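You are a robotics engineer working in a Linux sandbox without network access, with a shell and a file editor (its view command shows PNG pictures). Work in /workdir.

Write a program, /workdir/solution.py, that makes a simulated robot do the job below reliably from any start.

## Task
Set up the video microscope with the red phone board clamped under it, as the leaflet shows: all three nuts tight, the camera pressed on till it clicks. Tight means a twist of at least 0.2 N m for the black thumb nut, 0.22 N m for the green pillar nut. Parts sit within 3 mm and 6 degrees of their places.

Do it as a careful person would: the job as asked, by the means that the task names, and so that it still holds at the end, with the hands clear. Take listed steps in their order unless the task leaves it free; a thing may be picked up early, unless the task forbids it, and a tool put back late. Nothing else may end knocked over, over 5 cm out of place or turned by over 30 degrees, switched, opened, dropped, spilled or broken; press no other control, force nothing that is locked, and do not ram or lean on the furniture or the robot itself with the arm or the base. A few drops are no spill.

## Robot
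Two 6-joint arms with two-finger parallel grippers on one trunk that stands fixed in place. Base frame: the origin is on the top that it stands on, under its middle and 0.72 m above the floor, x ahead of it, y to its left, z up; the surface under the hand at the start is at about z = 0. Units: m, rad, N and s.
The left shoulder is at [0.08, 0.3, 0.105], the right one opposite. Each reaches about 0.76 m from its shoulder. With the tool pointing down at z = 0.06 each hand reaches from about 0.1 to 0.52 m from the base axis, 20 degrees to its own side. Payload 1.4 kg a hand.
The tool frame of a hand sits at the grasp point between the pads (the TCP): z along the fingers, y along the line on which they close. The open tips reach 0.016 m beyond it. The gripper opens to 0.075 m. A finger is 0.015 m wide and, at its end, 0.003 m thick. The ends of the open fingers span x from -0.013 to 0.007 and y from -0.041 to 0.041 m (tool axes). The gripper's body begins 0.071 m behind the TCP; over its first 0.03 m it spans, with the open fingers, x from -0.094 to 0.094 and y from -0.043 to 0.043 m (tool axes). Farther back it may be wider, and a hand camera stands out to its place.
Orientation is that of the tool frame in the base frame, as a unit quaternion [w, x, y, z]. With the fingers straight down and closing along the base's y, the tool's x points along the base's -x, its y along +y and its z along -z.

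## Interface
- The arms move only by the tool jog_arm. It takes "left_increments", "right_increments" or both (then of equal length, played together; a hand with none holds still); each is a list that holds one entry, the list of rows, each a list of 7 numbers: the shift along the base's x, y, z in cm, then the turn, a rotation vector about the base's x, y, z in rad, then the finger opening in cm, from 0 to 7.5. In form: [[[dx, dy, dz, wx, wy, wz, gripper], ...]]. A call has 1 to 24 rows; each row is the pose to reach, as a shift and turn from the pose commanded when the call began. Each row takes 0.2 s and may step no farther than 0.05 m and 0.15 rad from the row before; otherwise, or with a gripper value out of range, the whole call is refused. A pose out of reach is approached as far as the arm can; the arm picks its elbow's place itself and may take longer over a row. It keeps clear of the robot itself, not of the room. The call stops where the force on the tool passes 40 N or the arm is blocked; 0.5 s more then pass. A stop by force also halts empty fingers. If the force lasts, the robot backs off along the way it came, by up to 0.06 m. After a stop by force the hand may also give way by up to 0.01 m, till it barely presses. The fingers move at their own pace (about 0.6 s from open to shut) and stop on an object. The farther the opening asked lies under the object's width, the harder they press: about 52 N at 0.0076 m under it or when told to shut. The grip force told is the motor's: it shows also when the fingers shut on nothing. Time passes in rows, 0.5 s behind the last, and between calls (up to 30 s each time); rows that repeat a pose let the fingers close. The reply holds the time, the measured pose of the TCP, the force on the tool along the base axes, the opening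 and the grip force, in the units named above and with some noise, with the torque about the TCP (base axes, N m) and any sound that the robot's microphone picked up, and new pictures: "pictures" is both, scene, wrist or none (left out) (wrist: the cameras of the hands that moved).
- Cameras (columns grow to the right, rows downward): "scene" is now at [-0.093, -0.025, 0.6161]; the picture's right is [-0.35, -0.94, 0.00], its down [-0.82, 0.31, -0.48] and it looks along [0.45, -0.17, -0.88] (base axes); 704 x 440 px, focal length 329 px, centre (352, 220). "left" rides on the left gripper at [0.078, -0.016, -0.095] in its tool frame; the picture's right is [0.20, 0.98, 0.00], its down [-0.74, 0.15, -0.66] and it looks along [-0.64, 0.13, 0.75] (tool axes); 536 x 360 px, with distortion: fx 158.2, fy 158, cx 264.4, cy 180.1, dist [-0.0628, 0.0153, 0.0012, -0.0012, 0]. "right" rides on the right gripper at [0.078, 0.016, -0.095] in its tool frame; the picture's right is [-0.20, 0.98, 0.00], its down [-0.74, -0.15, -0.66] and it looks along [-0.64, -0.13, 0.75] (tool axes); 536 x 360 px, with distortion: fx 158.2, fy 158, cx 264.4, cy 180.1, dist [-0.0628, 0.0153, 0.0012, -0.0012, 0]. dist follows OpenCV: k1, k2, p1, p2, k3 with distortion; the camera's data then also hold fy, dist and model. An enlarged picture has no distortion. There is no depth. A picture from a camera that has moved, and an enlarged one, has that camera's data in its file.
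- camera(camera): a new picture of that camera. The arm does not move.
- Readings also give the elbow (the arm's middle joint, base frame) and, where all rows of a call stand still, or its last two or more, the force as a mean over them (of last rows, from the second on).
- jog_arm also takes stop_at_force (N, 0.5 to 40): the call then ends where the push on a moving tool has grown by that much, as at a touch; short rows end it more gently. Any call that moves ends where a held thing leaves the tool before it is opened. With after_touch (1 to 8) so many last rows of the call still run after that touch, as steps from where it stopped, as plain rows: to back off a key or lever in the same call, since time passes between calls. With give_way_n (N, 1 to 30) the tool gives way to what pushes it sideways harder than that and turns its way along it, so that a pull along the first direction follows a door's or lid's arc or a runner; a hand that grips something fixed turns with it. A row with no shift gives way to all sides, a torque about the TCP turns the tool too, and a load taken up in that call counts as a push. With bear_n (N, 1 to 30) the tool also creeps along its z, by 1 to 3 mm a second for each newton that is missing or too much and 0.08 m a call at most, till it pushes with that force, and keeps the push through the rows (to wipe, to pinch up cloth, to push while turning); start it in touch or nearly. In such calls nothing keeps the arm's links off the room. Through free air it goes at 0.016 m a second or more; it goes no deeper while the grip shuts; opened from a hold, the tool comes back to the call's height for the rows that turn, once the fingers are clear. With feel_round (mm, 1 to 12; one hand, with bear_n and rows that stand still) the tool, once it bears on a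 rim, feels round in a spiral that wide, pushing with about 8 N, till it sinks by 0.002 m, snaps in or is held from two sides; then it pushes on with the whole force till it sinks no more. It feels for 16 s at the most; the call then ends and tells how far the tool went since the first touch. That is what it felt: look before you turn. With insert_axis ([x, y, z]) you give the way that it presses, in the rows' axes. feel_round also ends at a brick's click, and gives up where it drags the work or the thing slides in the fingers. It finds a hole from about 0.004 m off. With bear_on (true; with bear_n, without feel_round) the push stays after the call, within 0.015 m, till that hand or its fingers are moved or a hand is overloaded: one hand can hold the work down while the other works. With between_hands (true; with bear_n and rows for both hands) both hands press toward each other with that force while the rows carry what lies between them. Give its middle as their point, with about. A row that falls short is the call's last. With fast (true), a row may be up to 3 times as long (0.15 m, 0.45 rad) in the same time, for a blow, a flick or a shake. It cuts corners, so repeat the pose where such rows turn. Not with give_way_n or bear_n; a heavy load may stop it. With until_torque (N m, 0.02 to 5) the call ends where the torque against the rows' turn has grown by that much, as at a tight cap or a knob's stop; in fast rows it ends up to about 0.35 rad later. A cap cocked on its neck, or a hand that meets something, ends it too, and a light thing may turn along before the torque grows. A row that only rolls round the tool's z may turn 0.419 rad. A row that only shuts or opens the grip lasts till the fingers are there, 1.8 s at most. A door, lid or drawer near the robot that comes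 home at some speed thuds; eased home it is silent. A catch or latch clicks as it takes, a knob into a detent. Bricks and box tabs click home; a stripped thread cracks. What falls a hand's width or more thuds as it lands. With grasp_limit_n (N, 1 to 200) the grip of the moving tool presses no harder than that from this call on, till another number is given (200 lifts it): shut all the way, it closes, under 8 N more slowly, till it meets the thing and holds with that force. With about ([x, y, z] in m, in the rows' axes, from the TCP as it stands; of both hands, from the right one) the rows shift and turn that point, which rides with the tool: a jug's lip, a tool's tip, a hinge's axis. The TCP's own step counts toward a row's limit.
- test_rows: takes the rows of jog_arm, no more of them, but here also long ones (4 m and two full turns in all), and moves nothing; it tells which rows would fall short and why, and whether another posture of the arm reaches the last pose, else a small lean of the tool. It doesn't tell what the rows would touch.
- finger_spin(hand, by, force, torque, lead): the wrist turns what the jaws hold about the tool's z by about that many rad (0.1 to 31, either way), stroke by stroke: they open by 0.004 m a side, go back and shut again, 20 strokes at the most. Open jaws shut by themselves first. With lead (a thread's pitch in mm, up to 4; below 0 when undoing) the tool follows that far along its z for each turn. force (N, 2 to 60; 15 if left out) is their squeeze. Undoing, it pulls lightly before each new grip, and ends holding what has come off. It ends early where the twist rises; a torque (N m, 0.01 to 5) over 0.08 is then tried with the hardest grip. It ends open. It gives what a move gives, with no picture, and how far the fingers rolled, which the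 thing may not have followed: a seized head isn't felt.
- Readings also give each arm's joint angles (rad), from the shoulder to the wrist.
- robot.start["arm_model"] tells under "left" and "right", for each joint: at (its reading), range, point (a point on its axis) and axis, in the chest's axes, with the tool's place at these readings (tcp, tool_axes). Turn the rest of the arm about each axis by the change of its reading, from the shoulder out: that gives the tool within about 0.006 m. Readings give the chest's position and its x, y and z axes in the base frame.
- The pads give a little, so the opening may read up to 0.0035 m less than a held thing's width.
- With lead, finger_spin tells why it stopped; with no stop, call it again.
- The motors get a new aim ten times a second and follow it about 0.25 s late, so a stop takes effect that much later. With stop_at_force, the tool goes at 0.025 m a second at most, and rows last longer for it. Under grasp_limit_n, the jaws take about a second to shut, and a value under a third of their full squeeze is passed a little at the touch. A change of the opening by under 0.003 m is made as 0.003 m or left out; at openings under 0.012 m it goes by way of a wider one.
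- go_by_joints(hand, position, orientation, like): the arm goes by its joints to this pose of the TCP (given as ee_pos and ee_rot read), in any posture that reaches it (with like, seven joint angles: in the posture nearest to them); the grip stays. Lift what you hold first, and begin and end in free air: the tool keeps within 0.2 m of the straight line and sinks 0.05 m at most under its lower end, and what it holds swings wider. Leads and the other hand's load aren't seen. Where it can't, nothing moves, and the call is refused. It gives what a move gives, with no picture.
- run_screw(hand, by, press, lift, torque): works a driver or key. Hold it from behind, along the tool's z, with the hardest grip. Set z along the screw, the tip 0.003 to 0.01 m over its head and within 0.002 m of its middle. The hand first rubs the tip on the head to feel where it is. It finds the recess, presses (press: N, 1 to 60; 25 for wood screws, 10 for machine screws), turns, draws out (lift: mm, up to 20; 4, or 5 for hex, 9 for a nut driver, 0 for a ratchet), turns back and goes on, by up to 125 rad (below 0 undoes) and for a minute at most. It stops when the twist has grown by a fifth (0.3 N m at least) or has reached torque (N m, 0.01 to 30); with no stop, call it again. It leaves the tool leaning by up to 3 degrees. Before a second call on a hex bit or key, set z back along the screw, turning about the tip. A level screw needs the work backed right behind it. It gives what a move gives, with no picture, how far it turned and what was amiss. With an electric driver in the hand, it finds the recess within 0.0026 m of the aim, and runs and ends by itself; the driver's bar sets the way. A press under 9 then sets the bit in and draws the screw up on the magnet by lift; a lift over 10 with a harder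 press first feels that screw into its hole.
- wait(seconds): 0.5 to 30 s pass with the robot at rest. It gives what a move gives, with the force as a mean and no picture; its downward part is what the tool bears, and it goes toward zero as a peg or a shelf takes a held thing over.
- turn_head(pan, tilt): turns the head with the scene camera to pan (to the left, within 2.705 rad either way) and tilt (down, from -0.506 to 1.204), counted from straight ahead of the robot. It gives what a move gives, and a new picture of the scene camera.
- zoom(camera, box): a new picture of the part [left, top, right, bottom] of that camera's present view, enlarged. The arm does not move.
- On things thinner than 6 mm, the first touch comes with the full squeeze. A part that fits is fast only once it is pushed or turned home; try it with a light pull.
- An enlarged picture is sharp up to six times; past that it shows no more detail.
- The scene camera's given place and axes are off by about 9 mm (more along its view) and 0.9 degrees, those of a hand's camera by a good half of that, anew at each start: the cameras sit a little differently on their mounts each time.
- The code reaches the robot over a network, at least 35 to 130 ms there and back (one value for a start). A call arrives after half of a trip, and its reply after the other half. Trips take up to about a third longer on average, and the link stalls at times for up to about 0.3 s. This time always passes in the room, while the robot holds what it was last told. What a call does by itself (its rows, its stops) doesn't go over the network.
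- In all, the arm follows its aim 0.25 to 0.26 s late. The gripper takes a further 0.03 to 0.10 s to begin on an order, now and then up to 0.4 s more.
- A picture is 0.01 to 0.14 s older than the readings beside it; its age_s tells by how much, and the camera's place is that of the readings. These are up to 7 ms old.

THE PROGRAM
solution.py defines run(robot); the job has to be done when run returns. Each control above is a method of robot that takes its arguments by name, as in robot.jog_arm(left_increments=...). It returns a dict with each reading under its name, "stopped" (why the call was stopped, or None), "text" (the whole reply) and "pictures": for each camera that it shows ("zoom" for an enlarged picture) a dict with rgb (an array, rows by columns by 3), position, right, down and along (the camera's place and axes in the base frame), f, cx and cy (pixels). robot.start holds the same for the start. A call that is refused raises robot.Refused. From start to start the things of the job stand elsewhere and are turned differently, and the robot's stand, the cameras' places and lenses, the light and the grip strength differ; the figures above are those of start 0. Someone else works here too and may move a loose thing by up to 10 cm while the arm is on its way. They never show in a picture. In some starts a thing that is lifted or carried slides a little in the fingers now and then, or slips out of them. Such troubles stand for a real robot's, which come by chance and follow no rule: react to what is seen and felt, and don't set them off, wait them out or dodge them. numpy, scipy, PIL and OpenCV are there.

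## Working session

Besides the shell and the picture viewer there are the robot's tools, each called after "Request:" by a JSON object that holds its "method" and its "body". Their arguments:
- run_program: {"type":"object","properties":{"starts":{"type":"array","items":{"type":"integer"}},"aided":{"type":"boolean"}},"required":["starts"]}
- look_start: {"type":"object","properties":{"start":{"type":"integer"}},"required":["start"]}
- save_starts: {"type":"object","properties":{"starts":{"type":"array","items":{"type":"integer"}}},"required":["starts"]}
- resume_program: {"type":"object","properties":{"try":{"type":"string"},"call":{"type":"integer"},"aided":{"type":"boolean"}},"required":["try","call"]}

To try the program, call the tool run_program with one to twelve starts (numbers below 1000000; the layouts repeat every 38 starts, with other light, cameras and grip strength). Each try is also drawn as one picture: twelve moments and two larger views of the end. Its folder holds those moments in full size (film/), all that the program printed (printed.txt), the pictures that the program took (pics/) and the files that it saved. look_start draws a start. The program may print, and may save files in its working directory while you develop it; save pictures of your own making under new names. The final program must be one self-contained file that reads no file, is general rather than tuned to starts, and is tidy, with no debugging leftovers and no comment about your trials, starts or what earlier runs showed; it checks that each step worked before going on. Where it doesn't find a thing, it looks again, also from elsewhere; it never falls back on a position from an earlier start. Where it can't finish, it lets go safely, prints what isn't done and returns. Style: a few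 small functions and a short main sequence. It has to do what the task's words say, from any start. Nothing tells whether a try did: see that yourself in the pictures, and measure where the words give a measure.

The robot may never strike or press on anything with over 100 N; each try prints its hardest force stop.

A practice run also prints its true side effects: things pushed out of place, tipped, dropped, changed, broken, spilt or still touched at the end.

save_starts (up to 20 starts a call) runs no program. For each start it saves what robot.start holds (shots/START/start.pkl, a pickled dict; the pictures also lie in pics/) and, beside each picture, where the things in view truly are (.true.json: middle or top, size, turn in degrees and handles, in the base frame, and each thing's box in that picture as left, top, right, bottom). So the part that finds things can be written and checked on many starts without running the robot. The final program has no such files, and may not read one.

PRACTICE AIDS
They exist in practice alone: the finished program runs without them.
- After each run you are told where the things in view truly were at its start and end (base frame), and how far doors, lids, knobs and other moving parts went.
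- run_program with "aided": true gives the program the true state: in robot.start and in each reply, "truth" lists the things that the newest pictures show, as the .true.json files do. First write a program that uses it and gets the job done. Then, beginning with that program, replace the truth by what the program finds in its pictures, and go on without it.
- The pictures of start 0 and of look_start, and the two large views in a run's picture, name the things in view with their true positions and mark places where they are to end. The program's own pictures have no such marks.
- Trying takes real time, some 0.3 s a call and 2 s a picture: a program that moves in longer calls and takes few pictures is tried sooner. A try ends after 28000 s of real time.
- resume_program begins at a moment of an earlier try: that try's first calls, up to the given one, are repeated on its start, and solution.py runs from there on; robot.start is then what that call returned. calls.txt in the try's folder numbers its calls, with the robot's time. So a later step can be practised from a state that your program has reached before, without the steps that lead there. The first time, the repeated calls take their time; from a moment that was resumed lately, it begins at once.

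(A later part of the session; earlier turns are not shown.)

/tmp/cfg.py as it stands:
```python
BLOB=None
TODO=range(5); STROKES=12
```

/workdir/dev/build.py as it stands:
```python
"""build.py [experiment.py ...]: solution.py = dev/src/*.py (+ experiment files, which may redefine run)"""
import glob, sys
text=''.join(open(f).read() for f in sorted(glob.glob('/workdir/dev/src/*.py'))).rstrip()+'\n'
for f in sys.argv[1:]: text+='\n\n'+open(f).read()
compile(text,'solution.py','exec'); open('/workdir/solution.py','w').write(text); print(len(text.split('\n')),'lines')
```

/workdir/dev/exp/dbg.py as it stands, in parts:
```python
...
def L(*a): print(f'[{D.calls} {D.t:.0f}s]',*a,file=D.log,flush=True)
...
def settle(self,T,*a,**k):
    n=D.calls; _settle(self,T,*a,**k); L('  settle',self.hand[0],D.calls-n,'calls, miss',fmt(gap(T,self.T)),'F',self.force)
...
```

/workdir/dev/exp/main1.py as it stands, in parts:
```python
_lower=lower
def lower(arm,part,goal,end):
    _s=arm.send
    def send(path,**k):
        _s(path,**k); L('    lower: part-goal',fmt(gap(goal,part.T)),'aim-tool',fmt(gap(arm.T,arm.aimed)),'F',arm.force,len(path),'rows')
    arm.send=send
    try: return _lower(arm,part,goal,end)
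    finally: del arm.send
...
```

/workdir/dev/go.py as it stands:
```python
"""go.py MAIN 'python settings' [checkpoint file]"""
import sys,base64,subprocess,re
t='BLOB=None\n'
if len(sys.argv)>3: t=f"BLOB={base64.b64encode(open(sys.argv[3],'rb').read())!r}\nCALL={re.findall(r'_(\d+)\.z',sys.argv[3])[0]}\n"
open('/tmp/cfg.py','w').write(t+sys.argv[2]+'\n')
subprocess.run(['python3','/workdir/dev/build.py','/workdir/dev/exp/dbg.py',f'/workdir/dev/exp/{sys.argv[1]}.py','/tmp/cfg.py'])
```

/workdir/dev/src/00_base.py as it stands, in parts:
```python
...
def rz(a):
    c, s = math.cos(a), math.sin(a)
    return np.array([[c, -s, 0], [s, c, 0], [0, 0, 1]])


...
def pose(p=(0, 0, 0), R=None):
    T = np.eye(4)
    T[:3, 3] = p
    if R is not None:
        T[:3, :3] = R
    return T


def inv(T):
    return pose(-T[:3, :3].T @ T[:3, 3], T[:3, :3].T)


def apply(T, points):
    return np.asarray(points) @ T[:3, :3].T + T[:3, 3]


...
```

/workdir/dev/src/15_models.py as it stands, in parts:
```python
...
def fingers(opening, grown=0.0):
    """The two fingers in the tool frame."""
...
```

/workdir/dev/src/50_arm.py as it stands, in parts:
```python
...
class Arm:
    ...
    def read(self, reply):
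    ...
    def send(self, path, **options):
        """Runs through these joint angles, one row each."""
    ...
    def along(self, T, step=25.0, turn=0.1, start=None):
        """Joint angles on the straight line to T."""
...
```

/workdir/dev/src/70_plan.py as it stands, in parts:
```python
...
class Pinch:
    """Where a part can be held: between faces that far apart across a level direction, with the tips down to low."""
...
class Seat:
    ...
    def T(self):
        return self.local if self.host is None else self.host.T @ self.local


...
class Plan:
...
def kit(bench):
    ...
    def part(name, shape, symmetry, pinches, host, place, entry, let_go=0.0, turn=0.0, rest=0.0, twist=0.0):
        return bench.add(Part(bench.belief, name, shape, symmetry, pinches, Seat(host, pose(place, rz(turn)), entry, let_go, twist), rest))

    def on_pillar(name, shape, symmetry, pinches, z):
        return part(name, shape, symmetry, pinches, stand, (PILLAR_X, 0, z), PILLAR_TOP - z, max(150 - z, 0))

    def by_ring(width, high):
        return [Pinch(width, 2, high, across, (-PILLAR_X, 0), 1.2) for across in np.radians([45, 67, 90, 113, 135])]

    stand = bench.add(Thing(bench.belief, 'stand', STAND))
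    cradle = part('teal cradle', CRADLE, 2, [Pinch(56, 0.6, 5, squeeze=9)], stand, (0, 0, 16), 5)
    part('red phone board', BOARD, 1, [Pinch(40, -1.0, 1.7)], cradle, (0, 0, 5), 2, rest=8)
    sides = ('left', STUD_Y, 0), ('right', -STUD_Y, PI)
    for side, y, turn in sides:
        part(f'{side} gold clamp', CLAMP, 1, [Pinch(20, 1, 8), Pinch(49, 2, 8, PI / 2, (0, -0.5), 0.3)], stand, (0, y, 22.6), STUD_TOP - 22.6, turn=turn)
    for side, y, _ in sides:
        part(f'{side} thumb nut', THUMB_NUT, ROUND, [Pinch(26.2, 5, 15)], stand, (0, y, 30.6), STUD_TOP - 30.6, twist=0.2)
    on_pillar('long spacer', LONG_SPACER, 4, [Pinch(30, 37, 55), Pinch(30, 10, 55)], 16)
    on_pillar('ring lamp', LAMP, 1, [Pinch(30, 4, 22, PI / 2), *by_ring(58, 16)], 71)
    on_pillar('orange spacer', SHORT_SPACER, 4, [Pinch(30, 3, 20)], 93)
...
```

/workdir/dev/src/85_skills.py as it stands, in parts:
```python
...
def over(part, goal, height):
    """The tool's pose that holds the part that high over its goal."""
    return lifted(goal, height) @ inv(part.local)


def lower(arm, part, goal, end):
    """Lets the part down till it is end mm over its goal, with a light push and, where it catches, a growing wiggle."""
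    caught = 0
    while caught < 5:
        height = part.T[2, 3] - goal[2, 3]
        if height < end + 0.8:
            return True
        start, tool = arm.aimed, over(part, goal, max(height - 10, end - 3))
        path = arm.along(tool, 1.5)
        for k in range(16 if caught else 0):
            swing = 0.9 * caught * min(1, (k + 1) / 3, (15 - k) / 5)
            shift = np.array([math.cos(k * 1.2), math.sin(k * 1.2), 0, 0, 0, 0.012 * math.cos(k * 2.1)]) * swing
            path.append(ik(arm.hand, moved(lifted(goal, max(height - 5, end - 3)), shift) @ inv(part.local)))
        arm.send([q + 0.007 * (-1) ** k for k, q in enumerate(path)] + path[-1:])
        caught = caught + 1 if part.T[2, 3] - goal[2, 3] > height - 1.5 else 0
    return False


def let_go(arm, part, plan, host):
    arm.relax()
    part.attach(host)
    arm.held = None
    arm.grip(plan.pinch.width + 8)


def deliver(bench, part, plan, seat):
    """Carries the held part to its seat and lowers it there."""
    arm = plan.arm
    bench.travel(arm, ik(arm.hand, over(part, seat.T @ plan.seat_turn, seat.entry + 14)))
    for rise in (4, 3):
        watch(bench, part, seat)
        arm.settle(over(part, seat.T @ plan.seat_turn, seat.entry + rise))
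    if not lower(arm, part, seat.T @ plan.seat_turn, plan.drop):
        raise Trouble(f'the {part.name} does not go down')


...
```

View /workdir/start0/pics/000_scene.png

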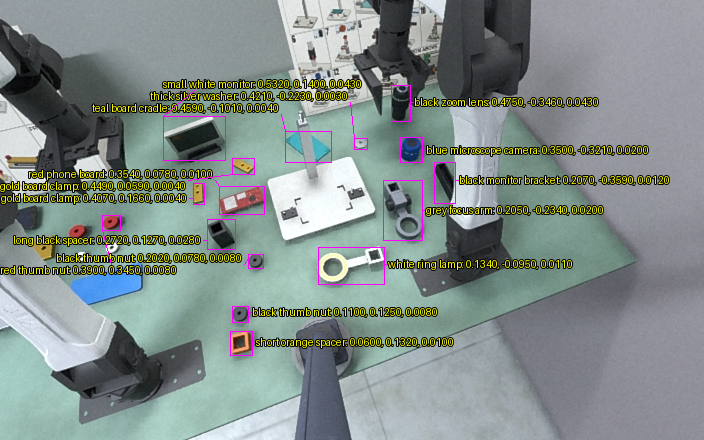

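```bash
cd /workdir && ls runs/022_start0 | head -50; awk '/=====/{f=1} f' runs/022_start0/dbg.txt | cut -c1-220 | head -90
```

```text
calls.txt
ck_0_54.z
ck_1_82.z
dbg.txt
film
film.png
obs.pkl
pics
printed.txt
s0001.jpg
s0002.jpg
s0003.jpg
s0004.jpg
s0005.jpg
s0006.jpg
s0007.jpg
s0008.jpg
s0009.jpg
s0010.jpg
s0011.jpg
s0012.jpg
s0013.jpg
s0014.jpg
s0015.jpg
s0016.jpg
s0017.jpg
s0018.jpg
s0019.jpg
s0020.jpg
s0021.jpg
s0022.jpg
s0023.jpg
s0024.jpg
s0025.jpg
s0026.jpg
s0027.jpg
s0028.jpg
s0029.jpg
s0030.jpg
s0031.jpg
s0032.jpg
s0033.jpg
s0034.jpg
s0035.jpg
s0036.jpg
s0037.jpg
s0038.jpg
s0039.jpg
s0040.jpg
s0041.jpg
[54 96s] ===== teal cradle right pinch 0 tilt 10 drop 0 sweep 0 cost 1.5
[57 105s] see#37 r teal cradle: ok sc 0.96 n 342 moved (-1.9 -2.9 -1.1 | 0.0 0.1 -0.3) sd (1.8 2.3 1.4 | 0.3 0.3 1.2) px/mm 3.1
[58 108s]   settle r 1 calls, miss (-1.5 -0.5 -1.6 | -0.1 0.4 0.1) F [-0.3 -0.7 -0.4]
[59 108s] see#38 r teal cradle: ok sc 0.96 n 332 moved (-0.9 -0.2 -0.3 | 0.0 0.1 0.0) sd (1.5 1.4 1.0 | 0.3 0.3 1.2) px/mm 3.2
[60 111s]   settle r 1 calls, miss (0.1 0.3 0.8 | 0.1 -0.1 0.0) F [-0.2  0.9 -0.5]
[61 114s]   grip (0, 9) width 55.0 squeeze 5.3
[63 116s] see#39 r teal cradle: ok sc 0.92 n 367 moved (0.3 0.1 -0.8 | 0.3 -0.3 0.0) sd (0.8 0.5 0.8 | 0.6 1.1 0.4) px/mm 3.2
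[63 116s] in hand (0.3 -0.0 1.5 | -0.1 -0.3 0.0)
[66 128s] see#40 r stand: ok sc 0.87 n 295 moved (-0.0 0.4 -0.6 | 0.3 0.0 -0.1) sd (1.4 1.5 0.9 | 0.3 0.3 0.4) px/mm 1.8
[67 128s] see#41 r stand: ok sc 0.89 n 234 moved (-0.0 -0.2 0.2 | 0.1 -0.0 -0.0) sd (0.2 0.2 0.2 | 0.2 0.2 0.2) px/mm 4.3
[67 128s] see#42 r teal cradle: ok sc 0.88 n 362 moved (-0.0 0.1 -0.1 | 0.0 0.0 -0.0) sd (0.3 0.9 0.8 | 1.2 0.4 0.4) px/mm 3.2
[68 128s] see#43 s stand: ok sc 0.91 n 387 moved (-0.0 -0.2 0.3 | 0.1 -0.3 0.2) sd (0.2 0.2 0.3 | 0.2 0.2 0.2) px/mm 3.1
[68 128s] see#44 s teal cradle: ok sc 0.82 n 228 moved (-0.0 -0.6 0.5 | -0.3 0.4 0.1) sd (0.3 0.3 0.4 | 0.3 0.3 0.3) px/mm 2.9
[71 136s]   settle r 3 calls, miss (0.5 -0.4 0.7 | -0.0 -0.0 -0.1) F [ 0.2 -0.5  0.1]
[72 136s] see#45 r stand: ok sc 0.86 n 310 moved (-0.4 0.5 0.0 | 0.1 -0.0 0.1) sd (1.2 1.2 0.7 | 0.3 0.3 0.3) px/mm 2.0
[73 136s] see#46 r stand: ok sc 0.87 n 282 moved (-0.1 -0.3 0.2 | 0.0 -0.0 0.0) sd (0.2 0.2 0.2 | 0.2 0.2 0.2) px/mm 4.7
[73 136s] see#47 r teal cradle: ok sc 0.85 n 363 moved (0.0 0.4 -0.4 | 0.2 -0.1 -0.0) sd (0.3 0.9 0.8 | 1.2 0.4 0.4) px/mm 3.2
[74 136s] see#48 s stand: ok sc 0.91 n 407 moved (-0.0 -0.1 0.2 | 0.1 -0.3 0.1) sd (0.2 0.1 0.3 | 0.2 0.2 0.2) px/mm 3.1
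[74 136s] see#49 s teal cradle: ok sc 0.78 n 222 moved (-0.1 -0.5 0.3 | -0.2 0.3 0.1) sd (0.2 0.3 0.4 | 0.3 0.3 0.3) px/mm 2.9
[75 139s]   settle r 1 calls, miss (0.4 -0.1 -0.4 | 0.0 0.0 -0.1) F [ 0.5  0.9 -0.1]
[76 141s]     lower: part-goal (0.1 0.0 0.1 | 0.1 0.1 0.0) aim-tool (-0.2 0.0 -2.5 | -0.0 -0.1 -0.0) F [0.5 1.1 2.2] 8 rows
[76 141s] in hand (0.5 0.0 1.2 | -0.5 -0.2 0.0)
[78 143s]   grip (64,) width 64.0 squeeze 0.1
[80 144s] see#50 r stand: ok sc 0.88 n 405 moved (0.3 -0.1 0.0 | 0.1 -0.0 -0.1) sd (1.3 1.3 0.8 | 0.3 0.3 0.4) px/mm 1.7
[80 144s] see#51 r teal cradle: ok sc 0.88 n 137 moved (0.1 -0.3 0.4 | -0.1 -0.1 -0.0) sd (0.5 0.5 1.0 | 0.6 0.6 0.6) px/mm 1.2
[81 144s] see#52 s teal cradle: ok sc 0.89 n 247 moved (0.0 -0.0 0.2 | -0.0 0.1 -0.0) sd (0.3 0.3 0.5 | 0.3 0.5 0.3) px/mm 2.9
[81 144s] RESULT teal cradle True (0.2 -0.2 0.4 | -0.1 0.0 -0.0)
[82 144s] TRUE [0.277, -0.085, 0.02] [0.016, 0.023] -90.0
[82 144s] CHECKPOINT 1 82
[82 144s] ===== red phone board left pinch 0 tilt 10 drop 0 sweep 0 cost 1.1
[87 159s] see#53 l red phone board: ok sc 0.97 n 354 moved (0.7 2.1 -2.1 | 1.0 -0.3 -0.3) sd (1.8 1.9 1.0 | 0.3 0.3 1.2) px/mm 3.4
[88 161s]   settle l 1 calls, miss (-0.1 0.1 -0.0 | 0.0 0.2 0.0) F [-0.8 -0.4  0.5]
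[89 161s] see#54 l red phone board: ok sc 0.94 n 461 moved (0.3 1.1 -1.2 | 0.6 -0.2 0.2) sd (1.6 1.6 0.9 | 0.3 0.3 1.2) px/mm 3.5
[90 164s]   settle l 1 calls, miss (0.2 0.4 -1.0 | 0.1 0.0 0.1) F [-0.7 -0.4 -0.4]
[91 166s]   grip (0, 200) width 38.7 squeeze 52.0
[93 167s] see#55 l red phone board: ok sc 0.89 n 471 moved (-0.4 0.7 -0.9 | 0.6 -0.4 -0.1) sd (0.3 0.9 0.8 | 1.2 0.4 0.4) px/mm 3.7
[93 167s] in hand (-0.1 -0.2 -0.1 | -0.3 0.4 0.1)
[95 174s] see#56 l stand: ok sc 0.94 n 286 moved (-1.7 0.6 -1.6 | -0.1 0.2 -0.2) sd (1.9 1.5 1.1 | 0.3 0.3 0.4) px/mm 1.8
[96 174s] see#57 l stand: ok sc 0.82 n 181 moved (-0.1 0.1 0.2 | -0.4 -0.0 -0.2) sd (0.2 0.2 0.3 | 0.2 0.2 0.2) px/mm 4.9
[96 174s] see#58 l teal cradle: ok sc 0.97 n 87 moved (0.1 0.5 -0.1 | -0.0 0.1 0.1) sd (0.2 0.2 0.3 | 0.3 0.3 0.3) px/mm 3.4
[96 174s] see#59 l red phone board: ok sc 0.89 n 465 moved (-0.1 0.1 0.0 | -0.0 -0.4 0.1) sd (0.3 0.9 0.9 | 1.2 0.5 0.4) px/mm 3.7
[97 174s] see#60 s stand: ok sc 0.88 n 445 moved (0.0 -0.0 0.0 | 0.1 -0.2 0.1) sd (0.2 0.1 0.2 | 0.2 0.2 0.2) px/mm 3.1
[97 174s] see#61 s teal cradle: ok sc 0.85 n 241 moved (-0.1 0.0 0.2 | 0.1 -0.2 0.0) sd (0.2 0.2 0.3 | 0.3 0.3 0.2) px/mm 2.9
[97 174s] see#62 s red phone board: ok sc 0.84 n 250 moved (-0.0 -0.7 -0.4 | 0.1 -0.2 -0.2) sd (0.2 0.3 0.4 | 0.3 0.3 0.3) px/mm 2.9
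[100 182s]   settle l 3 calls, miss (-1.0 1.1 -3.4 | 0.3 0.1 0.1) F [ 0.5 -0.5  0.5]
[101 182s] see#63 l stand: ok sc 0.93 n 329 moved (-1.4 0.4 -0.8 | 0.0 -0.2 -0.2) sd (1.6 1.3 0.9 | 0.3 0.3 0.3) px/mm 2.0
[102 182s] see#64 l stand: ok sc 0.82 n 282 moved (-0.1 0.3 0.1 | -0.1 -0.0 -0.1) sd (0.2 0.2 0.2 | 0.2 0.2 0.2) px/mm 5.4
[102 182s] see#65 l teal cradle: ok sc 0.93 n 189 moved (-0.0 0.2 0.2 | -0.3 -0.1 -0.1) sd (0.2 0.2 0.3 | 0.3 0.3 0.2) px/mm 3.6
[102 182s] see#66 l red phone board: ok sc 0.87 n 467 moved (-0.1 0.6 0.6 | 0.1 -0.1 0.1) sd (0.3 0.9 0.8 | 1.2 0.4 0.4) px/mm 3.7
[103 182s] see#67 s stand: ok sc 0.89 n 448 moved (0.0 -0.0 0.0 | 0.1 -0.2 0.1) sd (0.2 0.1 0.2 | 0.2 0.2 0.2) px/mm 3.2
[103 182s] see#68 s teal cradle: ok sc 0.85 n 240 moved (-0.0 0.0 0.1 | 0.1 -0.0 0.0) sd (0.2 0.1 0.3 | 0.2 0.2 0.2) px/mm 2.9
[103 182s] see#69 s red phone board: ok sc 0.87 n 283 moved (-0.0 -0.6 -0.4 | 0.1 -0.1 0.1) sd (0.2 0.3 0.4 | 0.3 0.3 0.3) px/mm 2.9
[104 185s]   settle l 1 calls, miss (-0.1 0.2 0.6 | -0.1 0.1 -0.1) F [0.  0.6 0.1]
[105 187s]     lower: part-goal (-0.0 -1.3 1.4 | -0.3 -0.3 0.2) aim-tool (-0.2 1.5 -4.6 | 0.4 0.4 -0.3) F [-1.4  0.6  1.8] 7 rows
[106 188s]     lower: part-goal (-0.0 -0.5 1.2 | -0.3 -0.2 -0.0) aim-tool (-0.0 0.4 -4.3 | 0.3 0.2 -0.0) F [-1.2  1.5 -0.4] 2 rows
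[107 192s]     lower: part-goal (0.4 -1.9 1.4 | -0.4 -0.1 -0.0) aim-tool (-0.4 1.8 -4.5 | 0.4 0.1 0.0) F [-1.4  3.3 -1.4] 18 rows
[108 196s]     lower: part-goal (0.9 -4.1 2.2 | -0.9 -0.7 -0.2) aim-tool (-0.8 3.9 -5.2 | 1.0 0.7 0.2) F [ 1.8 -3.4  1.8] 18 rows
[109 201s]     lower: part-goal (1.0 -2.9 1.8 | -0.9 -0.6 0.1) aim-tool (-0.9 2.7 -4.6 | 0.9 0.6 -0.2) F [ 0.4 -1.9  1.3] 18 rows
[110 205s]     lower: part-goal (0.6 -3.5 1.5 | -1.0 -0.3 -0.1) aim-tool (-0.5 3.2 -4.5 | 1.0 0.3 0.1) F [-0.4 -1.8  0.5] 18 rows
[110 205s] Traceback (most recent call last):
  File "solution.py", line 1607, in run
    save(str(k),(bench,stand,parts)); fit_part(bench,part)
                                      ~~~~~~~~^^^^^^^^^^^^
  File "solution.py", line 1635, in fit_part
    try: deliver(bench,part,plan,seat)
         ~~~~~~~^^^^^^^^^^^^^^^^^^^^^^
  File "solution.py", line 1467, in deliver
    raise Trouble(f'the {part.name} does not go down')
<run_path>.Trouble: the red phone board does not go down
```

```bash
cd /workdir && python3 - <<'E'
import re
s=open('dev/src/85_skills.py').read()
a=s.index('def lower('); b=s.index('def let_go(')
s=s[:a]+'''def height_of(part, goal):
    return part.T[2, 3] - goal[2, 3]


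def lower(arm, part, goal, entry, end):
    """Lets the part down till it is end mm over its goal. Where it catches, it is raised and tried again close by."""
    misses, aim = 0, entry - 4
    while misses < 14:
        before, beside = height_of(part, goal), pose(rz(2.4 * misses)[:, 0] * 0.42 * math.sqrt(misses))
        path = arm.along(over(part, beside @ goal, max(aim, end - 2.5)), 1.2)
        arm.send([q + 0.006 * (-1) ** k for k, q in enumerate(path)] + path[-1:])
        height = height_of(part, goal)
        if height < end + 0.8:
            return True
        if height > min(before, entry) - 1.5:
            misses += 1
            arm.settle(over(part, pose(rz(2.4 * misses)[:, 0] * 0.42 * math.sqrt(misses)) @ goal, height + 2.5), 1.2)
        aim = height - (4 if height > entry - 1.5 else 14)
    return False


'''+s[b:]
s=s.replace("if not lower(arm, part, seat.T @ plan.seat_turn, plan.drop):","""tips = apply(inv(part.local), fingers(round(arm.width)).corners)[:, 2].min()
    if not lower(arm, part, seat.T @ plan.seat_turn, seat.entry, max(plan.drop, -tips)):""")
open('dev/src/85_skills.py','w').write(s)
s=open('dev/exp/dbg.py').read()
s=s.replace("def lower(arm,part,goal,end):","def lower(arm,part,goal,*a):").replace("return _lower(arm,part,goal,end)","L('    lower',a); return _lower(arm,part,goal,*a)")
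s=s.replace("_s(path,**k); L('    lower: part-goal'","_s(path,**k)\n        if sys._getframe(1).f_code.co_name=='lower': L('    lower: part-goal'")
open('dev/exp/dbg.py','w').write(s)
s=open('dev/src/70_plan.py').read()
s=s.replace("Pinch(40, -1.0, 1.7)","Pinch(40, -0.5, 1.7)")
open('dev/src/70_plan.py','w').write(s)
E
cat > dev/log.sh <<'E'
#!/bin/bash
# log.sh [RUN] : short log of the newest (or given) run
r=${1:-$(ls -d /workdir/runs/*_start* | tail -1)}; echo $r
awk '/=====/{f=1} f' $r/dbg.txt | grep -v -e ': ok sc' -e settle | cut -c1-${W:-200}
E
chmod +x dev/log.sh; python3 dev/go.py main1 'TODO=range(5); STROKES=12' runs/022_start0/ck_1_82.z
```

```text
1653 lines
```

Request:
{"method": "resume_program", "body": {"try": "022_start0", "call": 82, "aided": true}}

```text
start 0: the program ran to its end; ended at 167 s after 10 calls; force stops 0; side effects: none; picture: runs/023_start0/film.png
truly, at the start (base frame, m): teal board cradle middle [0.459, -0.101, 0.004], turned -153.0 degrees; red phone board middle [0.354, 0.078, 0.01], turned -87.0 degrees; gold board clamp middle [0.449, 0.059, 0.004], turned -140.0 degrees; gold board clamp middle [0.407, 0.166, 0.004], turned -5.0 degrees; long black spacer middle [0.272, 0.127, 0.028], turned 99.0 degrees; short orange spacer middle [0.06, 0.132, 0.01], turned -96.0 degrees; white ring lamp middle [0.134, -0.095, 0.011], turned 176.0 degrees; grey focus arm middle [0.205, -0.234, 0.02], turned -90.0 degrees; black zoom lens middle [0.475, -0.346, 0.043], turned -148.0 degrees; black monitor bracket middle [0.207, -0.359, 0.012], turned -4.0 degrees; thick silver washer middle [0.421, -0.223, 0.003], turned 121.0 degrees; small white monitor middle [0.532, 0.14, 0.043], turned -81.0 degrees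; black thumb nut middle [0.202, 0.078, 0.008], turned -40.0 degrees; black thumb nut middle [0.11, 0.125, 0.008], turned 57.0 degrees; blue microscope camera middle [0.35, -0.321, 0.02], turned -67.0 degrees; red thumb nut middle [0.39, 0.345, 0.008], turned -90.0 degrees
truly, at the end (base frame, m): teal board cradle middle [0.277, -0.085, 0.02], turned -90.0 degrees; red phone board middle [0.353, 0.078, 0.01], turned -87.0 degrees; gold board clamp middle [0.449, 0.059, 0.004], turned -140.0 degrees; gold board clamp middle [0.407, 0.166, 0.004], turned -5.0 degrees; long black spacer middle [0.272, 0.127, 0.028], turned 99.0 degrees; short orange spacer middle [0.06, 0.132, 0.01], turned -96.0 degrees; white ring lamp middle [0.134, -0.095, 0.011], turned 176.0 degrees; grey focus arm middle [0.205, -0.234, 0.02], turned -90.0 degrees; black zoom lens middle [0.475, -0.346, 0.043], turned -148.0 degrees; black monitor bracket middle [0.207, -0.359, 0.012], turned -4.0 degrees; thick silver washer middle [0.421, -0.223, 0.003], turned 121.0 degrees; small white monitor middle [0.532, 0.14, 0.043], turned -81.0 degrees; black thumb nut middle [0.202, 0.078, 0.008], turned -40.0 degrees; black thumb nut middle [0.11, 0.125, 0.008], turned 57.0 degrees; blue microscope camera middle [0.35, -0.321, 0.02], turned -67.0 degrees; green pillar nut middle [0.217, -0.459, 0.008], turned 144.0 degrees
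~~~~~^^^^^^^^^^^^^^^^^^^^^^^^^^^^^^^^^^
  File "solution.py", line 833, in line
    self.send(self.along(T, step), **options)
    ~~~~~~~~~^^^^^^^^^^^^^^^^^^^^^^^^^^^^^^^^
  File "solution.py", line 820, in send
    raise Stopped(reply['stopped'] or 'a pose was out of reach')
<run_path>.Stopped: stopped in row 2 (left hand): the held thing left the tool; the commanded pose is now the measured one
```

```bash
cd /workdir && dev/log.sh
```

```text
/workdir/runs/023_start0
[82 0s] ===== red phone board left pinch 0 tilt 10 drop 0 sweep 0 cost 1.0
[91 166s]   grip (0, 200) width 38.5 squeeze 52.4
[92 167s] TEXT jog_arm stopped in row 2 (left hand): the held thing left the tool; the commanded pose is now the measured one | ["left joints allow a turn about the tool's z of: [1.222, -2.967]", 'sto
[92 167s] Traceback (most recent call last):
  File "solution.py", line 1611, in run
    save(str(k),(bench,stand,parts)); fit_part(bench,part)
                                      ~~~~~~~~^^^^^^^^^^^^
  File "solution.py", line 1638, in fit_part
    fetch(bench,part,plan); L('in hand',fmt(gap(inv(plan.grasp),part.local)))
    ~~~~~^^^^^^^^^^^^^^^^^
  File "solution.py", line 1415, in fetch
    arm.line(lifted(arm.aimed, STANDOFF), 8.0)
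    ~~~~~~~~^^^^^^^^^^^^^^^^^^^^^^^^^^^^^^^^^^
  File "solution.py", line 833, in line
    self.send(self.along(T, step), **options)
    ~~~~~~~~~^^^^^^^^^^^^^^^^^^^^^^^^^^^^^^^^
  File "solution.py", line 820, in send
    raise Stopped(reply['stopped'] or 'a pose was out of reach')
<run_path>.Stopped: stopped in row 2 (left hand): the held thing left the tool; the commanded pose is now the measured one
```

```bash
cd /workdir && grep -e settle -e 'see#' runs/023_start0/dbg.txt | cut -c1-150; sed -i 's/Pinch(40, -0.5, 1.7)/Pinch(40, -1.5, 1.7)/' dev/src/70_plan.py; python3 dev/go.py main1 'TODO=range(5); STROKES=12' runs/022_start0/ck_1_82.z
```

```text
[87 159s] see#1 l red phone board: ok sc 0.97 n 384 moved (0.7 1.7 -2.0 | 1.1 -0.4 -0.3) sd (1.8 1.9 1.0 | 0.3 0.3 1.2) px/mm 3.4
[88 162s]   settle l 1 calls, miss (-1.0 1.1 -2.1 | 0.2 0.3 0.1) F [-0.1 -0.5  0.2]
[89 162s] see#2 l red phone board: ok sc 0.92 n 420 moved (0.3 1.2 -1.5 | 0.5 -0.2 0.2) sd (1.6 1.6 0.9 | 0.3 0.3 1.2) px/mm 3.6
[90 164s]   settle l 1 calls, miss (0.9 -0.4 0.2 | 0.0 -0.0 -0.2) F [-0.1  0.1 -0.1]
1653 lines
```

Request:
{"method": "resume_program", "body": {"try": "022_start0", "call": 82, "aided": true}}

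```text
start 0: the program ran to its end; ended at 190 s after 24 calls; force stops 0; side effects: mi board is still touched; picture: runs/024_start0/film.png
truly, at the start (base frame, m): teal board cradle middle [0.459, -0.101, 0.004], turned -153.0 degrees; red phone board middle [0.354, 0.078, 0.01], turned -87.0 degrees; gold board clamp middle [0.449, 0.059, 0.004], turned -140.0 degrees; gold board clamp middle [0.407, 0.166, 0.004], turned -5.0 degrees; long black spacer middle [0.272, 0.127, 0.028], turned 99.0 degrees; short orange spacer middle [0.06, 0.132, 0.01], turned -96.0 degrees; white ring lamp middle [0.134, -0.095, 0.011], turned 176.0 degrees; grey focus arm middle [0.205, -0.234, 0.02], turned -90.0 degrees; black zoom lens middle [0.475, -0.346, 0.043], turned -148.0 degrees; black monitor bracket middle [0.207, -0.359, 0.012], turned -4.0 degrees; thick silver washer middle [0.421, -0.223, 0.003], turned 121.0 degrees; small white monitor middle [0.532, 0.14, 0.043], turned -81.0 degrees; black thumb nut middle [0.202, 0.078, 0.008], turned -40.0 degrees; black thumb nut middle [0.11, 0.125, 0.008], turned 57.0 degrees; blue microscope camera middle [0.35, -0.321, 0.02], turned -67.0 degrees; red thumb nut middle [0.39, 0.345, 0.008], turned -90.0 degrees
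truly, at the end (base frame, m): teal board cradle middle [0.277, -0.085, 0.02], turned -90.0 degrees; red phone board middle [0.277, -0.085, 0.027], turned -90.0 degrees; gold board clamp middle [0.449, 0.059, 0.004], turned -140.0 degrees; gold board clamp middle [0.407, 0.166, 0.004], turned -5.0 degrees; long black spacer middle [0.272, 0.127, 0.028], turned 99.0 degrees; short orange spacer middle [0.06, 0.132, 0.01], turned -96.0 degrees; white ring lamp middle [0.134, -0.095, 0.011], turned 176.0 degrees; grey focus arm middle [0.205, -0.234, 0.02], turned -90.0 degrees; black zoom lens middle [0.475, -0.346, 0.043], turned -148.0 degrees; black monitor bracket middle [0.207, -0.359, 0.012], turned -4.0 degrees; thick silver washer middle [0.421, -0.223, 0.003], turned 121.0 degrees; black thumb nut middle [0.202, 0.078, 0.008], turned -40.0 degrees; black thumb nut middle [0.11, 0.125, 0.008], turned 57.0 degrees; blue microscope camera middle [0.35, -0.321, 0.02], turned -67.0 degrees; green pillar nut middle [0.217, -0.459, 0.008], turned 144.0 degrees; microscope base middle [0.302, -0.085, 0.099], turned -90.0 degrees
olution.py", line 1639, in fit_part
    try: deliver(bench,part,plan,seat)
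         ~~~~~~~^^^^^^^^^^^^^^^^^^^^^^
  File "solution.py", line 1470, in deliver
    if not lower(arm, part, seat.T @ plan.seat_turn, seat.entry, max(plan.drop, -tips)):
           ~~~~~^^^^^^^^^^^^^^^^^^^^^^^^^^^^^^^^^^^^^^^^^^^^^^^^^^^^^^^^^^^^^^^^^^^^^^^
TypeError: lower() takes 4 positional arguments but 5 were given
```

```bash
cd /workdir && dev/log.sh
```

```text
/workdir/runs/024_start0
[82 0s] ===== red phone board left pinch 0 tilt 30 drop 0 sweep 0 cost 1.4
[91 166s]   grip (0, 200) width 38.7 squeeze 51.8
[93 167s] in hand (-0.0 -0.4 0.1 | 0.0 0.6 -0.2)
[106 190s] Traceback (most recent call last):
  File "solution.py", line 1611, in run
    save(str(k),(bench,stand,parts)); fit_part(bench,part)
                                      ~~~~~~~~^^^^^^^^^^^^
  File "solution.py", line 1639, in fit_part
    try: deliver(bench,part,plan,seat)
         ~~~~~~~^^^^^^^^^^^^^^^^^^^^^^
  File "solution.py", line 1470, in deliver
    if not lower(arm, part, seat.T @ plan.seat_turn, seat.entry, max(plan.drop, -tips)):
           ~~~~~^^^^^^^^^^^^^^^^^^^^^^^^^^^^^^^^^^^^^^^^^^^^^^^^^^^^^^^^^^^^^^^^^^^^^^^
TypeError: lower() takes 4 positional arguments but 5 were given
```

```bash
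cd /workdir && grep -n "def lower" -A3 solution.py | cut -c1-160; ls dev/src dev/exp
```

```text
1438:def lower(arm, part, goal, entry, end):
1439-    """Lets the part down till it is end mm over its goal. Where it catches, it is raised and tried again close by."""
1440-    misses, aim = 0, entry - 4
1441-    while misses < 14:
--
1588:def lower(arm,part,goal,end):
1589-    _s=arm.send
1590-    def send(path,**k):
1591-        _s(path,**k); L('    lower: part-goal',fmt(gap(goal,part.T)),'aim-tool',fmt(gap(arm.T,arm.aimed)),'F',arm.force,len(path),'rows')
dev/exp:
arm0.py
dbg.py
e10.py
e12.py
e14.py
e19.py
main1.py

dev/src:
00_base.py
10_solid.py
15_models.py
20_vision.py
25_search.py
30_kin.py
40_belief.py
50_arm.py
60_bench.py
70_plan.py
80_survey.py
85_skills.py
```

```bash
cd /workdir && grep -n "def lower" dev/exp/*.py | cut -c1-100; python3 - <<'E'
for f in ('dev/exp/main1.py','dev/exp/dbg.py'):
    s=open(f).read()
    if '_lower=lower' in s:
        s=s.replace("def lower(arm,part,goal,end):","def lower(arm,part,goal,*a):").replace("return _lower(arm,part,goal,end)","L('    lower',a); return _lower(arm,part,goal,*a)")
        s=s.replace("_s(path,**k); L('    lower: part-goal'","_s(path,**k)\n        if sys._getframe(1).f_code.co_name=='lower': L('    lower: part-goal'")
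        open(f,'w').write(s); print(f)
E
python3 dev/go.py main1 'TODO=range(5); STROKES=12' runs/022_start0/ck_1_82.z
```

```text
dev/exp/main1.py:2:def lower(arm,part,goal,end):
dev/exp/main1.py
1654 lines
```

Request:
{"method": "resume_program", "body": {"try": "022_start0", "call": 82, "aided": true}}

```text
start 0: the program ran to its end; ended at 413 s after 134 calls; force stops 0; side effects: mi clamp1 is still touched; picture: runs/025_start0/film.png
truly, at the start (base frame, m): teal board cradle middle [0.459, -0.101, 0.004], turned -153.0 degrees; red phone board middle [0.354, 0.078, 0.01], turned -87.0 degrees; gold board clamp middle [0.449, 0.059, 0.004], turned -140.0 degrees; gold board clamp middle [0.407, 0.166, 0.004], turned -5.0 degrees; long black spacer middle [0.272, 0.127, 0.028], turned 99.0 degrees; short orange spacer middle [0.06, 0.132, 0.01], turned -96.0 degrees; white ring lamp middle [0.134, -0.095, 0.011], turned 176.0 degrees; grey focus arm middle [0.205, -0.234, 0.02], turned -90.0 degrees; black zoom lens middle [0.475, -0.346, 0.043], turned -148.0 degrees; black monitor bracket middle [0.207, -0.359, 0.012], turned -4.0 degrees; thick silver washer middle [0.421, -0.223, 0.003], turned 121.0 degrees; small white monitor middle [0.532, 0.14, 0.043], turned -81.0 degrees; black thumb nut middle [0.202, 0.078, 0.008], turned -40.0 degrees; black thumb nut middle [0.11, 0.125, 0.008], turned 57.0 degrees; blue microscope camera middle [0.35, -0.321, 0.02], turned -67.0 degrees; red thumb nut middle [0.39, 0.345, 0.008], turned -90.0 degrees
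truly, at the end (base frame, m): teal board cradle middle [0.277, -0.085, 0.02], turned -90.0 degrees; red phone board middle [0.278, -0.086, 0.023], turned -90.0 degrees; gold board clamp middle [0.277, -0.02, 0.026], turned 90.0 degrees; gold board clamp middle [0.279, -0.149, 0.05], turned -90.0 degrees; long black spacer middle [0.272, 0.127, 0.028], turned 99.0 degrees; short orange spacer middle [0.06, 0.132, 0.01], turned -96.0 degrees; white ring lamp middle [0.134, -0.095, 0.011], turned 176.0 degrees; grey focus arm middle [0.205, -0.234, 0.02], turned -90.0 degrees; black zoom lens middle [0.475, -0.346, 0.043], turned -148.0 degrees; black monitor bracket middle [0.207, -0.359, 0.012], turned -4.0 degrees; black thumb nut middle [0.202, 0.078, 0.008], turned -40.0 degrees; black thumb nut middle [0.11, 0.125, 0.008], turned 57.0 degrees; blue microscope camera middle [0.35, -0.321, 0.02], turned -67.0 degrees; green pillar nut middle [0.217, -0.459, 0.008], turned 144.0 degrees; microscope base middle [0.302, -0.085, 0.099], turned -90.0 degrees; phone board rest middle [0.354, 0.078, 0.004], turned -87.0 degrees
n
    save(str(k),(bench,stand,parts)); fit_part(bench,part)
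                                      ~~~~~~~~^^^^^^^^^^^^
  File "solution.py", line 1640, in fit_part
    try: deliver(bench,part,plan,seat)
         ~~~~~~~^^^^^^^^^^^^^^^^^^^^^^
  File "solution.py", line 1471, in deliver
    raise Trouble(f'the {part.name} does not go down')
<run_path>.Trouble: the right gold clamp does not go down
```

```bash
cd /workdir && dev/log.sh
```

```text
/workdir/runs/025_start0
[82 0s] ===== red phone board left pinch 0 tilt 30 drop 0 sweep 0 cost 1.4
[91 166s]   grip (0, 200) width 38.7 squeeze 51.7
[93 167s] in hand (0.1 -0.4 -0.2 | 0.0 0.8 -0.1)
[104 185s]     lower (2, np.float64(1.2009754780702941))
[105 187s]     lower: part-goal (1.3 -0.7 1.8 | -0.5 -0.2 0.1) aim-tool (-1.5 0.5 -3.1 | 0.5 0.2 -0.2) F [ 2.6 -2.4  2.5] 7 rows
[105 187s] in hand (-0.4 -0.4 0.9 | -0.4 0.9 0.3)
[107 189s]   grip (48,) width 47.7 squeeze 0.0
[110 191s] RESULT red phone board True (0.3 -0.1 0.6 | 0.1 -1.8 -0.0)
[111 191s] TRUE [0.278, -0.086, 0.023] [0.021, 0.025] -90.0
[111 191s] CHECKPOINT 2 111
[111 191s] ===== left gold clamp left pinch 0 tilt 20 drop 0 sweep 0 cost 0.8
[118 208s]   grip (0, 200) width 19.1 squeeze 52.1
[120 210s] in hand (1.7 0.0 1.0 | -0.1 -0.3 0.0)
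[130 226s]     lower (23.9, np.float64(0.0))
[131 228s]     lower: part-goal (-0.6 -0.6 21.3 | -0.1 -0.1 0.0) aim-tool (0.6 0.7 -1.5 | 0.1 0.1 -0.0) F [-0.5  1.8 -1.4] 7 rows
[132 231s]     lower: part-goal (-0.2 -0.1 6.5 | -0.1 0.2 -0.1) aim-tool (0.1 0.2 0.7 | 0.1 -0.2 0.0) F [ 0.2 -0.1 -0.8] 12 rows
[133 234s]     lower: part-goal (-0.2 -1.2 5.5 | -0.3 0.1 0.0) aim-tool (0.1 1.1 -8.0 | 0.3 -0.1 -0.1) F [0.  0.2 3.5] 10 rows
[135 239s]     lower: part-goal (-0.0 -1.0 5.4 | -0.5 -0.1 0.1) aim-tool (-0.2 1.1 -7.9 | 0.5 0.1 -0.1) F [-1.2  2.9  3.6] 10 rows
[136 240s]     lower: part-goal (0.3 -1.0 5.6 | -0.7 -0.2 0.1) aim-tool (-0.5 1.0 -8.1 | 0.7 0.2 -0.2) F [-0.9  1.4  5. ] 2 rows
[138 245s]     lower: part-goal (0.0 -0.7 -0.2 | -0.1 0.1 -0.2) aim-tool (-0.0 0.1 -2.2 | 0.1 -0.1 0.2) F [-0.7  1.3  0. ] 10 rows
[138 245s] in hand (1.5 -0.1 0.8 | 0.9 -1.4 0.1)
[140 247s]   grip (28,) width 28.2 squeeze 0.1
[143 248s] RESULT left gold clamp True (-0.0 0.3 0.5 | 1.0 0.4 1.4)
[144 248s] TRUE [0.277, -0.02, 0.026] [0.022, 0.03] 90.0
[144 248s] CHECKPOINT 3 144
[144 248s] ===== right gold clamp left pinch 0 tilt 20 drop 0 sweep 0 cost 0.7
[150 260s]   grip (0, 200) width 19.1 squeeze 52.0
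[152 262s] in hand (0.1 0.1 0.7 | -0.1 -0.4 0.0)
[166 286s]     lower (23.9, np.float64(0.0))
[167 287s]     lower: part-goal (0.1 -0.3 22.8 | -0.2 -0.0 0.1) aim-tool (-0.3 0.2 -2.8 | 0.3 0.0 -0.1) F [-1.5  1.3 -1.9] 6 rows
[171 297s]     lower: part-goal (0.1 -0.5 22.2 | -0.3 -0.3 0.1) aim-tool (-0.4 0.6 -3.4 | 0.3 0.3 -0.1) F [-1.7  1.8  0.5] 9 rows
[172 300s]     lower: part-goal (0.5 -2.1 22.4 | -1.6 -0.6 0.1) aim-tool (-0.6 1.8 -14.0 | 1.6 0.6 -0.1) F [ 0.3 -2.6  4.3] 10 rows
[174 306s]     lower: part-goal (1.8 -4.3 21.6 | -1.6 -0.6 0.1) aim-tool (-1.6 3.2 -13.1 | 1.6 0.6 -0.1) F [-1.7  3.9  0.5] 15 rows
[175 307s]     lower: part-goal (1.5 -4.6 21.8 | -1.9 -0.4 -0.0) aim-tool (-1.3 3.3 -14.1 | 1.9 0.4 -0.0) F [-1.3  1.6  1.5] 2 rows
[179 318s]     lower: part-goal (1.2 -3.3 22.1 | -1.6 -0.8 0.1) aim-tool (-0.5 3.4 -14.2 | 1.6 0.8 -0.1) F [ 1.4 -2.3  4.8] 15 rows
[182 326s]     lower: part-goal (0.4 -4.4 21.1 | -1.7 -0.7 0.1) aim-tool (-1.0 3.7 -12.9 | 1.7 0.7 -0.1) F [-1.9  4.5  0.8] 15 rows
[183 327s]     lower: part-goal (-0.0 -4.8 21.6 | -1.8 -0.7 0.0) aim-tool (-0.6 4.1 -14.4 | 1.8 0.7 -0.0) F [ 0.9 -1.3  2.7] 2 rows
[185 334s]     lower: part-goal (1.4 -5.0 21.7 | -1.8 -0.6 -0.0) aim-tool (-0.4 4.0 -14.0 | 1.8 0.6 0.0) F [ 0.3 -0.5  4.3] 16 rows
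[186 335s]     lower: part-goal (1.0 -5.1 21.1 | -1.8 -0.4 -0.2) aim-tool (-0.1 4.0 -13.3 | 1.8 0.4 0.2) F [-1.7  2.2  2.1] 2 rows
[190 346s]     lower: part-goal (1.7 -2.4 21.3 | -1.6 -0.7 0.1) aim-tool (-1.7 2.8 -14.0 | 1.6 0.7 -0.1) F [-1.1 -1.6  4. ] 15 rows
[194 357s]     lower: part-goal (0.9 -5.0 21.8 | -1.8 -0.8 0.0) aim-tool (-1.2 3.4 -14.4 | 1.8 0.8 -0.0) F [ 2.5 -3.1  4.9] 15 rows
[198 368s]     lower: part-goal (1.8 -3.4 21.3 | -1.7 -0.4 -0.1) aim-tool (-0.5 3.3 -13.5 | 1.7 0.4 0.1) F [ 0.1 -1.   2.4] 14 rows
[200 374s]     lower: part-goal (0.6 -4.0 20.9 | -1.7 -0.5 -0.1) aim-tool (-1.6 3.9 -13.5 | 1.7 0.5 0.1) F [ 0.7 -2.6  6. ] 15 rows
[201 375s]     lower: part-goal (0.6 -4.0 21.2 | -1.9 -0.6 -0.1) aim-tool (-1.6 3.9 -14.2 | 1.9 0.6 0.1) F [ 0.7 -1.   3. ] 2 rows
[203 381s]     lower: part-goal (0.4 -5.6 20.8 | -1.8 -0.8 -0.0) aim-tool (0.4 3.8 -13.4 | 1.8 0.8 0.0) F [-2.   2.8  1.5] 15 rows
[204 382s]     lower: part-goal (1.4 -5.5 21.0 | -2.1 -0.8 -0.0) aim-tool (-0.6 3.6 -14.1 | 2.1 0.8 0.0) F [-0.7  1.1  3.3] 2 rows
[206 389s]     lower: part-goal (1.1 -3.2 20.9 | -1.7 -0.6 -0.1) aim-tool (-0.5 4.0 -13.8 | 1.7 0.6 0.1) F [ 0.8 -1.4  3.4] 15 rows
[207 390s]     lower: part-goal (1.9 -2.6 20.9 | -1.8 -0.5 0.0) aim-tool (-1.3 3.4 -13.8 | 1.8 0.5 -0.0) F [-0.9  1.7  1.9] 2 rows
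[211 400s]     lower: part-goal (-0.5 -4.8 20.9 | -1.6 -0.6 0.1) aim-tool (-0.6 3.6 -14.0 | 1.6 0.6 -0.1) F [0.1 1.2 2.1] 14 rows
[213 407s]     lower: part-goal (3.2 -6.1 21.4 | -2.0 -0.8 -0.0) aim-tool (-1.4 5.1 -14.3 | 2.0 0.8 0.0) F [ 2.4 -3.9  4.7] 15 rows
[214 408s]     lower: part-goal (3.5 -5.8 21.1 | -2.2 -0.7 -0.1) aim-tool (-1.8 4.8 -13.6 | 2.2 0.7 0.1) F [ 2.3 -2.8  4.2] 2 rows
[216 413s] Traceback (most recent call last):
  File "solution.py", line 1612, in run
    save(str(k),(bench,stand,parts)); fit_part(bench,part)
                                      ~~~~~~~~^^^^^^^^^^^^
  File "solution.py", line 1640, in fit_part
    try: deliver(bench,part,plan,seat)
         ~~~~~~~^^^^^^^^^^^^^^^^^^^^^^
  File "solution.py", line 1471, in deliver
    raise Trouble(f'the {part.name} does not go down')
<run_path>.Trouble: the right gold clamp does not go down
```

```bash
cd /workdir && awk '/===== right gold/{f=1} f' runs/025_start0/dbg.txt | grep -e 'see#' -e settle | head -32 | cut -c1-170; cat dev/mont.py
```

```text
[146 253s] see#45 l right gold clamp: ok sc 0.88 n 164 moved (4.4 2.6 -1.8 | 0.2 0.0 -0.3) sd (1.6 2.0 1.0 | 0.3 0.3 1.2) px/mm 5.7
[147 256s]   settle l 1 calls, miss (0.7 0.2 -1.0 | 0.2 -0.0 0.2) F [-0.7 -0.8  0.1]
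[148 256s] see#46 l right gold clamp: ok sc 0.80 n 165 moved (0.8 -0.3 -1.4 | 0.2 0.3 0.2) sd (1.6 1.6 0.9 | 0.3 0.3 1.2) px/mm 6.1
[149 259s]   settle l 1 calls, miss (0.3 0.3 -0.4 | 0.1 0.1 0.2) F [-0.1  0.5 -0.2]
[152 262s] see#47 l right gold clamp: ok sc 0.74 n 141 moved (0.7 0.1 -1.4 | 0.2 -0.2 0.0) sd (0.9 0.3 0.8 | 0.4 1.2 0.4) px/mm 6.4
[155 270s] see#48 l stand: ok sc 0.93 n 323 moved (-1.8 0.9 -0.7 | -0.0 -0.1 -0.1) sd (1.9 1.5 1.0 | 0.3 0.3 0.4) px/mm 2.8
[156 270s] see#49 l stand: ok sc 0.95 n 292 moved (-0.1 0.1 0.1 | -0.3 -0.2 -0.1) sd (0.2 0.2 0.3 | 0.2 0.2 0.2) px/mm 9.5
[156 270s] see#50 l teal cradle: ok sc 0.86 n 77 moved (0.2 0.1 -0.1 | -0.0 -0.1 -0.2) sd (0.2 0.2 0.2 | 0.2 0.2 0.2) px/mm 6.1
[156 270s] see#51 l red phone board: ok sc 0.99 n 44 moved (-0.6 0.2 0.0 | 0.1 0.7 0.4) sd (0.2 0.2 0.2 | 0.2 0.3 0.2) px/mm 6.2
[156 270s] see#52 l right gold clamp: ok sc 0.82 n 142 moved (0.1 -0.7 -0.5 | -0.2 -0.1 0.0) sd (0.3 1.0 0.9 | 1.2 0.5 0.4) px/mm 4.6
[157 270s] see#53 s stand: ok sc 0.86 n 345 moved (-0.1 -0.0 -0.1 | -0.1 -0.1 0.1) sd (0.2 0.1 0.2 | 0.2 0.2 0.2) px/mm 3.1
[157 270s] see#54 s teal cradle: ok sc 0.91 n 219 moved (-0.0 -0.1 0.0 | 0.1 0.0 0.1) sd (0.2 0.1 0.2 | 0.2 0.2 0.2) px/mm 2.9
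[157 270s] see#55 s red phone board: ok sc 0.99 n 450 moved (-0.2 -0.0 -0.1 | -0.0 0.6 -0.1) sd (0.2 0.1 0.2 | 0.2 0.2 0.2) px/mm 2.9
[157 270s] see#56 s right gold clamp: ok sc 0.73 n 80 moved (0.5 0.7 0.7 | 0.6 0.3 0.4) sd (0.2 0.5 0.4 | 0.3 0.4 0.3) px/mm 3.0
[160 278s]   settle l 3 calls, miss (0.1 0.7 -0.4 | -0.0 0.2 0.4) F [-2.4  3.3 -0.8]
[161 278s] see#57 l stand: ok sc 0.94 n 318 moved (-1.4 0.2 -0.3 | -0.1 -0.0 -0.1) sd (1.5 1.3 0.9 | 0.3 0.3 0.3) px/mm 3.2
[162 278s] see#58 l stand: ok sc 0.94 n 236 moved (-0.3 0.4 -0.1 | -0.2 -0.1 -0.0) sd (0.2 0.2 0.2 | 0.2 0.2 0.2) px/mm 12.1
[162 278s] see#59 l teal cradle: ok sc 0.79 n 77 moved (0.1 0.2 -0.1 | 0.0 -0.1 -0.1) sd (0.2 0.2 0.2 | 0.2 0.2 0.2) px/mm 7.5
[162 278s] see#60 l red phone board: ok sc 1.00 n 42 moved (-0.5 0.1 -0.1 | 0.1 0.7 0.4) sd (0.2 0.2 0.2 | 0.2 0.2 0.2) px/mm 7.6
[162 278s] see#61 l right gold clamp: ok sc 0.82 n 141 moved (-0.1 -0.7 -0.5 | -0.7 0.0 -0.0) sd (0.3 0.9 0.8 | 1.2 0.5 0.4) px/mm 5.3
[163 278s] see#62 s stand: ok sc 0.83 n 274 moved (-0.1 -0.0 -0.1 | -0.1 -0.2 0.2) sd (0.2 0.1 0.2 | 0.2 0.2 0.2) px/mm 3.1
[163 278s] see#63 s teal cradle: ok sc 0.89 n 211 moved (-0.0 -0.0 0.0 | 0.0 0.1 0.0) sd (0.2 0.1 0.2 | 0.2 0.2 0.2) px/mm 2.9
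[163 278s] see#64 s red phone board: ok sc 0.99 n 463 moved (-0.2 -0.0 -0.0 | 0.0 0.4 -0.1) sd (0.2 0.1 0.2 | 0.2 0.2 0.2) px/mm 2.9
[163 278s] see#65 s right gold clamp: ok sc 0.65 n 80 moved (0.4 0.7 0.6 | 0.2 0.3 -0.1) sd (0.2 0.4 0.4 | 0.3 0.4 0.3) px/mm 2.9
[166 286s]   settle l 3 calls, miss (-0.6 -0.5 -2.1 | 0.2 -0.0 -0.3) F [ 0.9 -1.8  0.9]
[170 294s]   settle l 3 calls, miss (-0.2 -0.5 3.2 | 0.1 -0.1 -0.1) F [ 0.4 -0.8  0.2]
[173 302s]   settle l 1 calls, miss (-0.7 0.5 -0.7 | 0.2 -0.1 0.1) F [-0.1 -0.5 -0.7]
[178 314s]   settle l 3 calls, miss (-0.5 -0.3 -0.8 | 0.1 0.0 -0.2) F [ 0.2 -0.6 -0.6]
[181 323s]   settle l 2 calls, miss (-0.1 0.3 -1.2 | 0.2 -0.0 -0.1) F [-0.3 -0.5 -0.6]
[184 330s]   settle l 1 calls, miss (0.5 0.1 1.0 | -0.1 -0.3 -0.1) F [0.1 1.2 0.3]
[189 342s]   settle l 3 calls, miss (0.3 0.4 -1.3 | -0.1 0.0 -0.1) F [-0.5  1.3 -0.5]
[193 354s]   settle l 3 calls, miss (1.0 0.1 -1.5 | 0.1 0.1 0.2) F [ 0.7 -1.6  0.3]
import cv2, numpy as np, sys, glob
def mont(fs,cols,out,scale=1,label=True):
    ims=[]
    for f in fs:
        im=cv2.imread(f) if isinstance(f,str) else f
        if scale!=1: im=cv2.resize(im,None,fx=scale,fy=scale,interpolation=cv2.INTER_AREA if scale<1 else cv2.INTER_CUBIC)
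        if label and isinstance(f,str): cv2.putText(im,f.split('/')[-1][:-4],(4,14),0,0.45,(0,0,255),1)
        ims.append(im)
    H=max(i.shape[0] for i in ims); W=max(i.shape[1] for i in ims)
    rows=-(-len(ims)//cols); big=np.zeros((rows*H,cols*W,3),np.uint8)
    for k,im in enumerate(ims): big[k//cols*H:k//cols*H+im.shape[0],k%cols*W:k%cols*W+im.shape[1]]=im
    cv2.imwrite(out,big)
if __name__=='__main__':
    mont(sys.argv[3:],int(sys.argv[1]),'/workdir/m.png',float(sys.argv[2]))
```

```bash
cd /workdir/runs/025_start0 && python3 ../../dev/mont.py 2 1.3 s0058.jpg s0061.jpg s0062.jpg s0065.jpg
```

```text
(no output)
```

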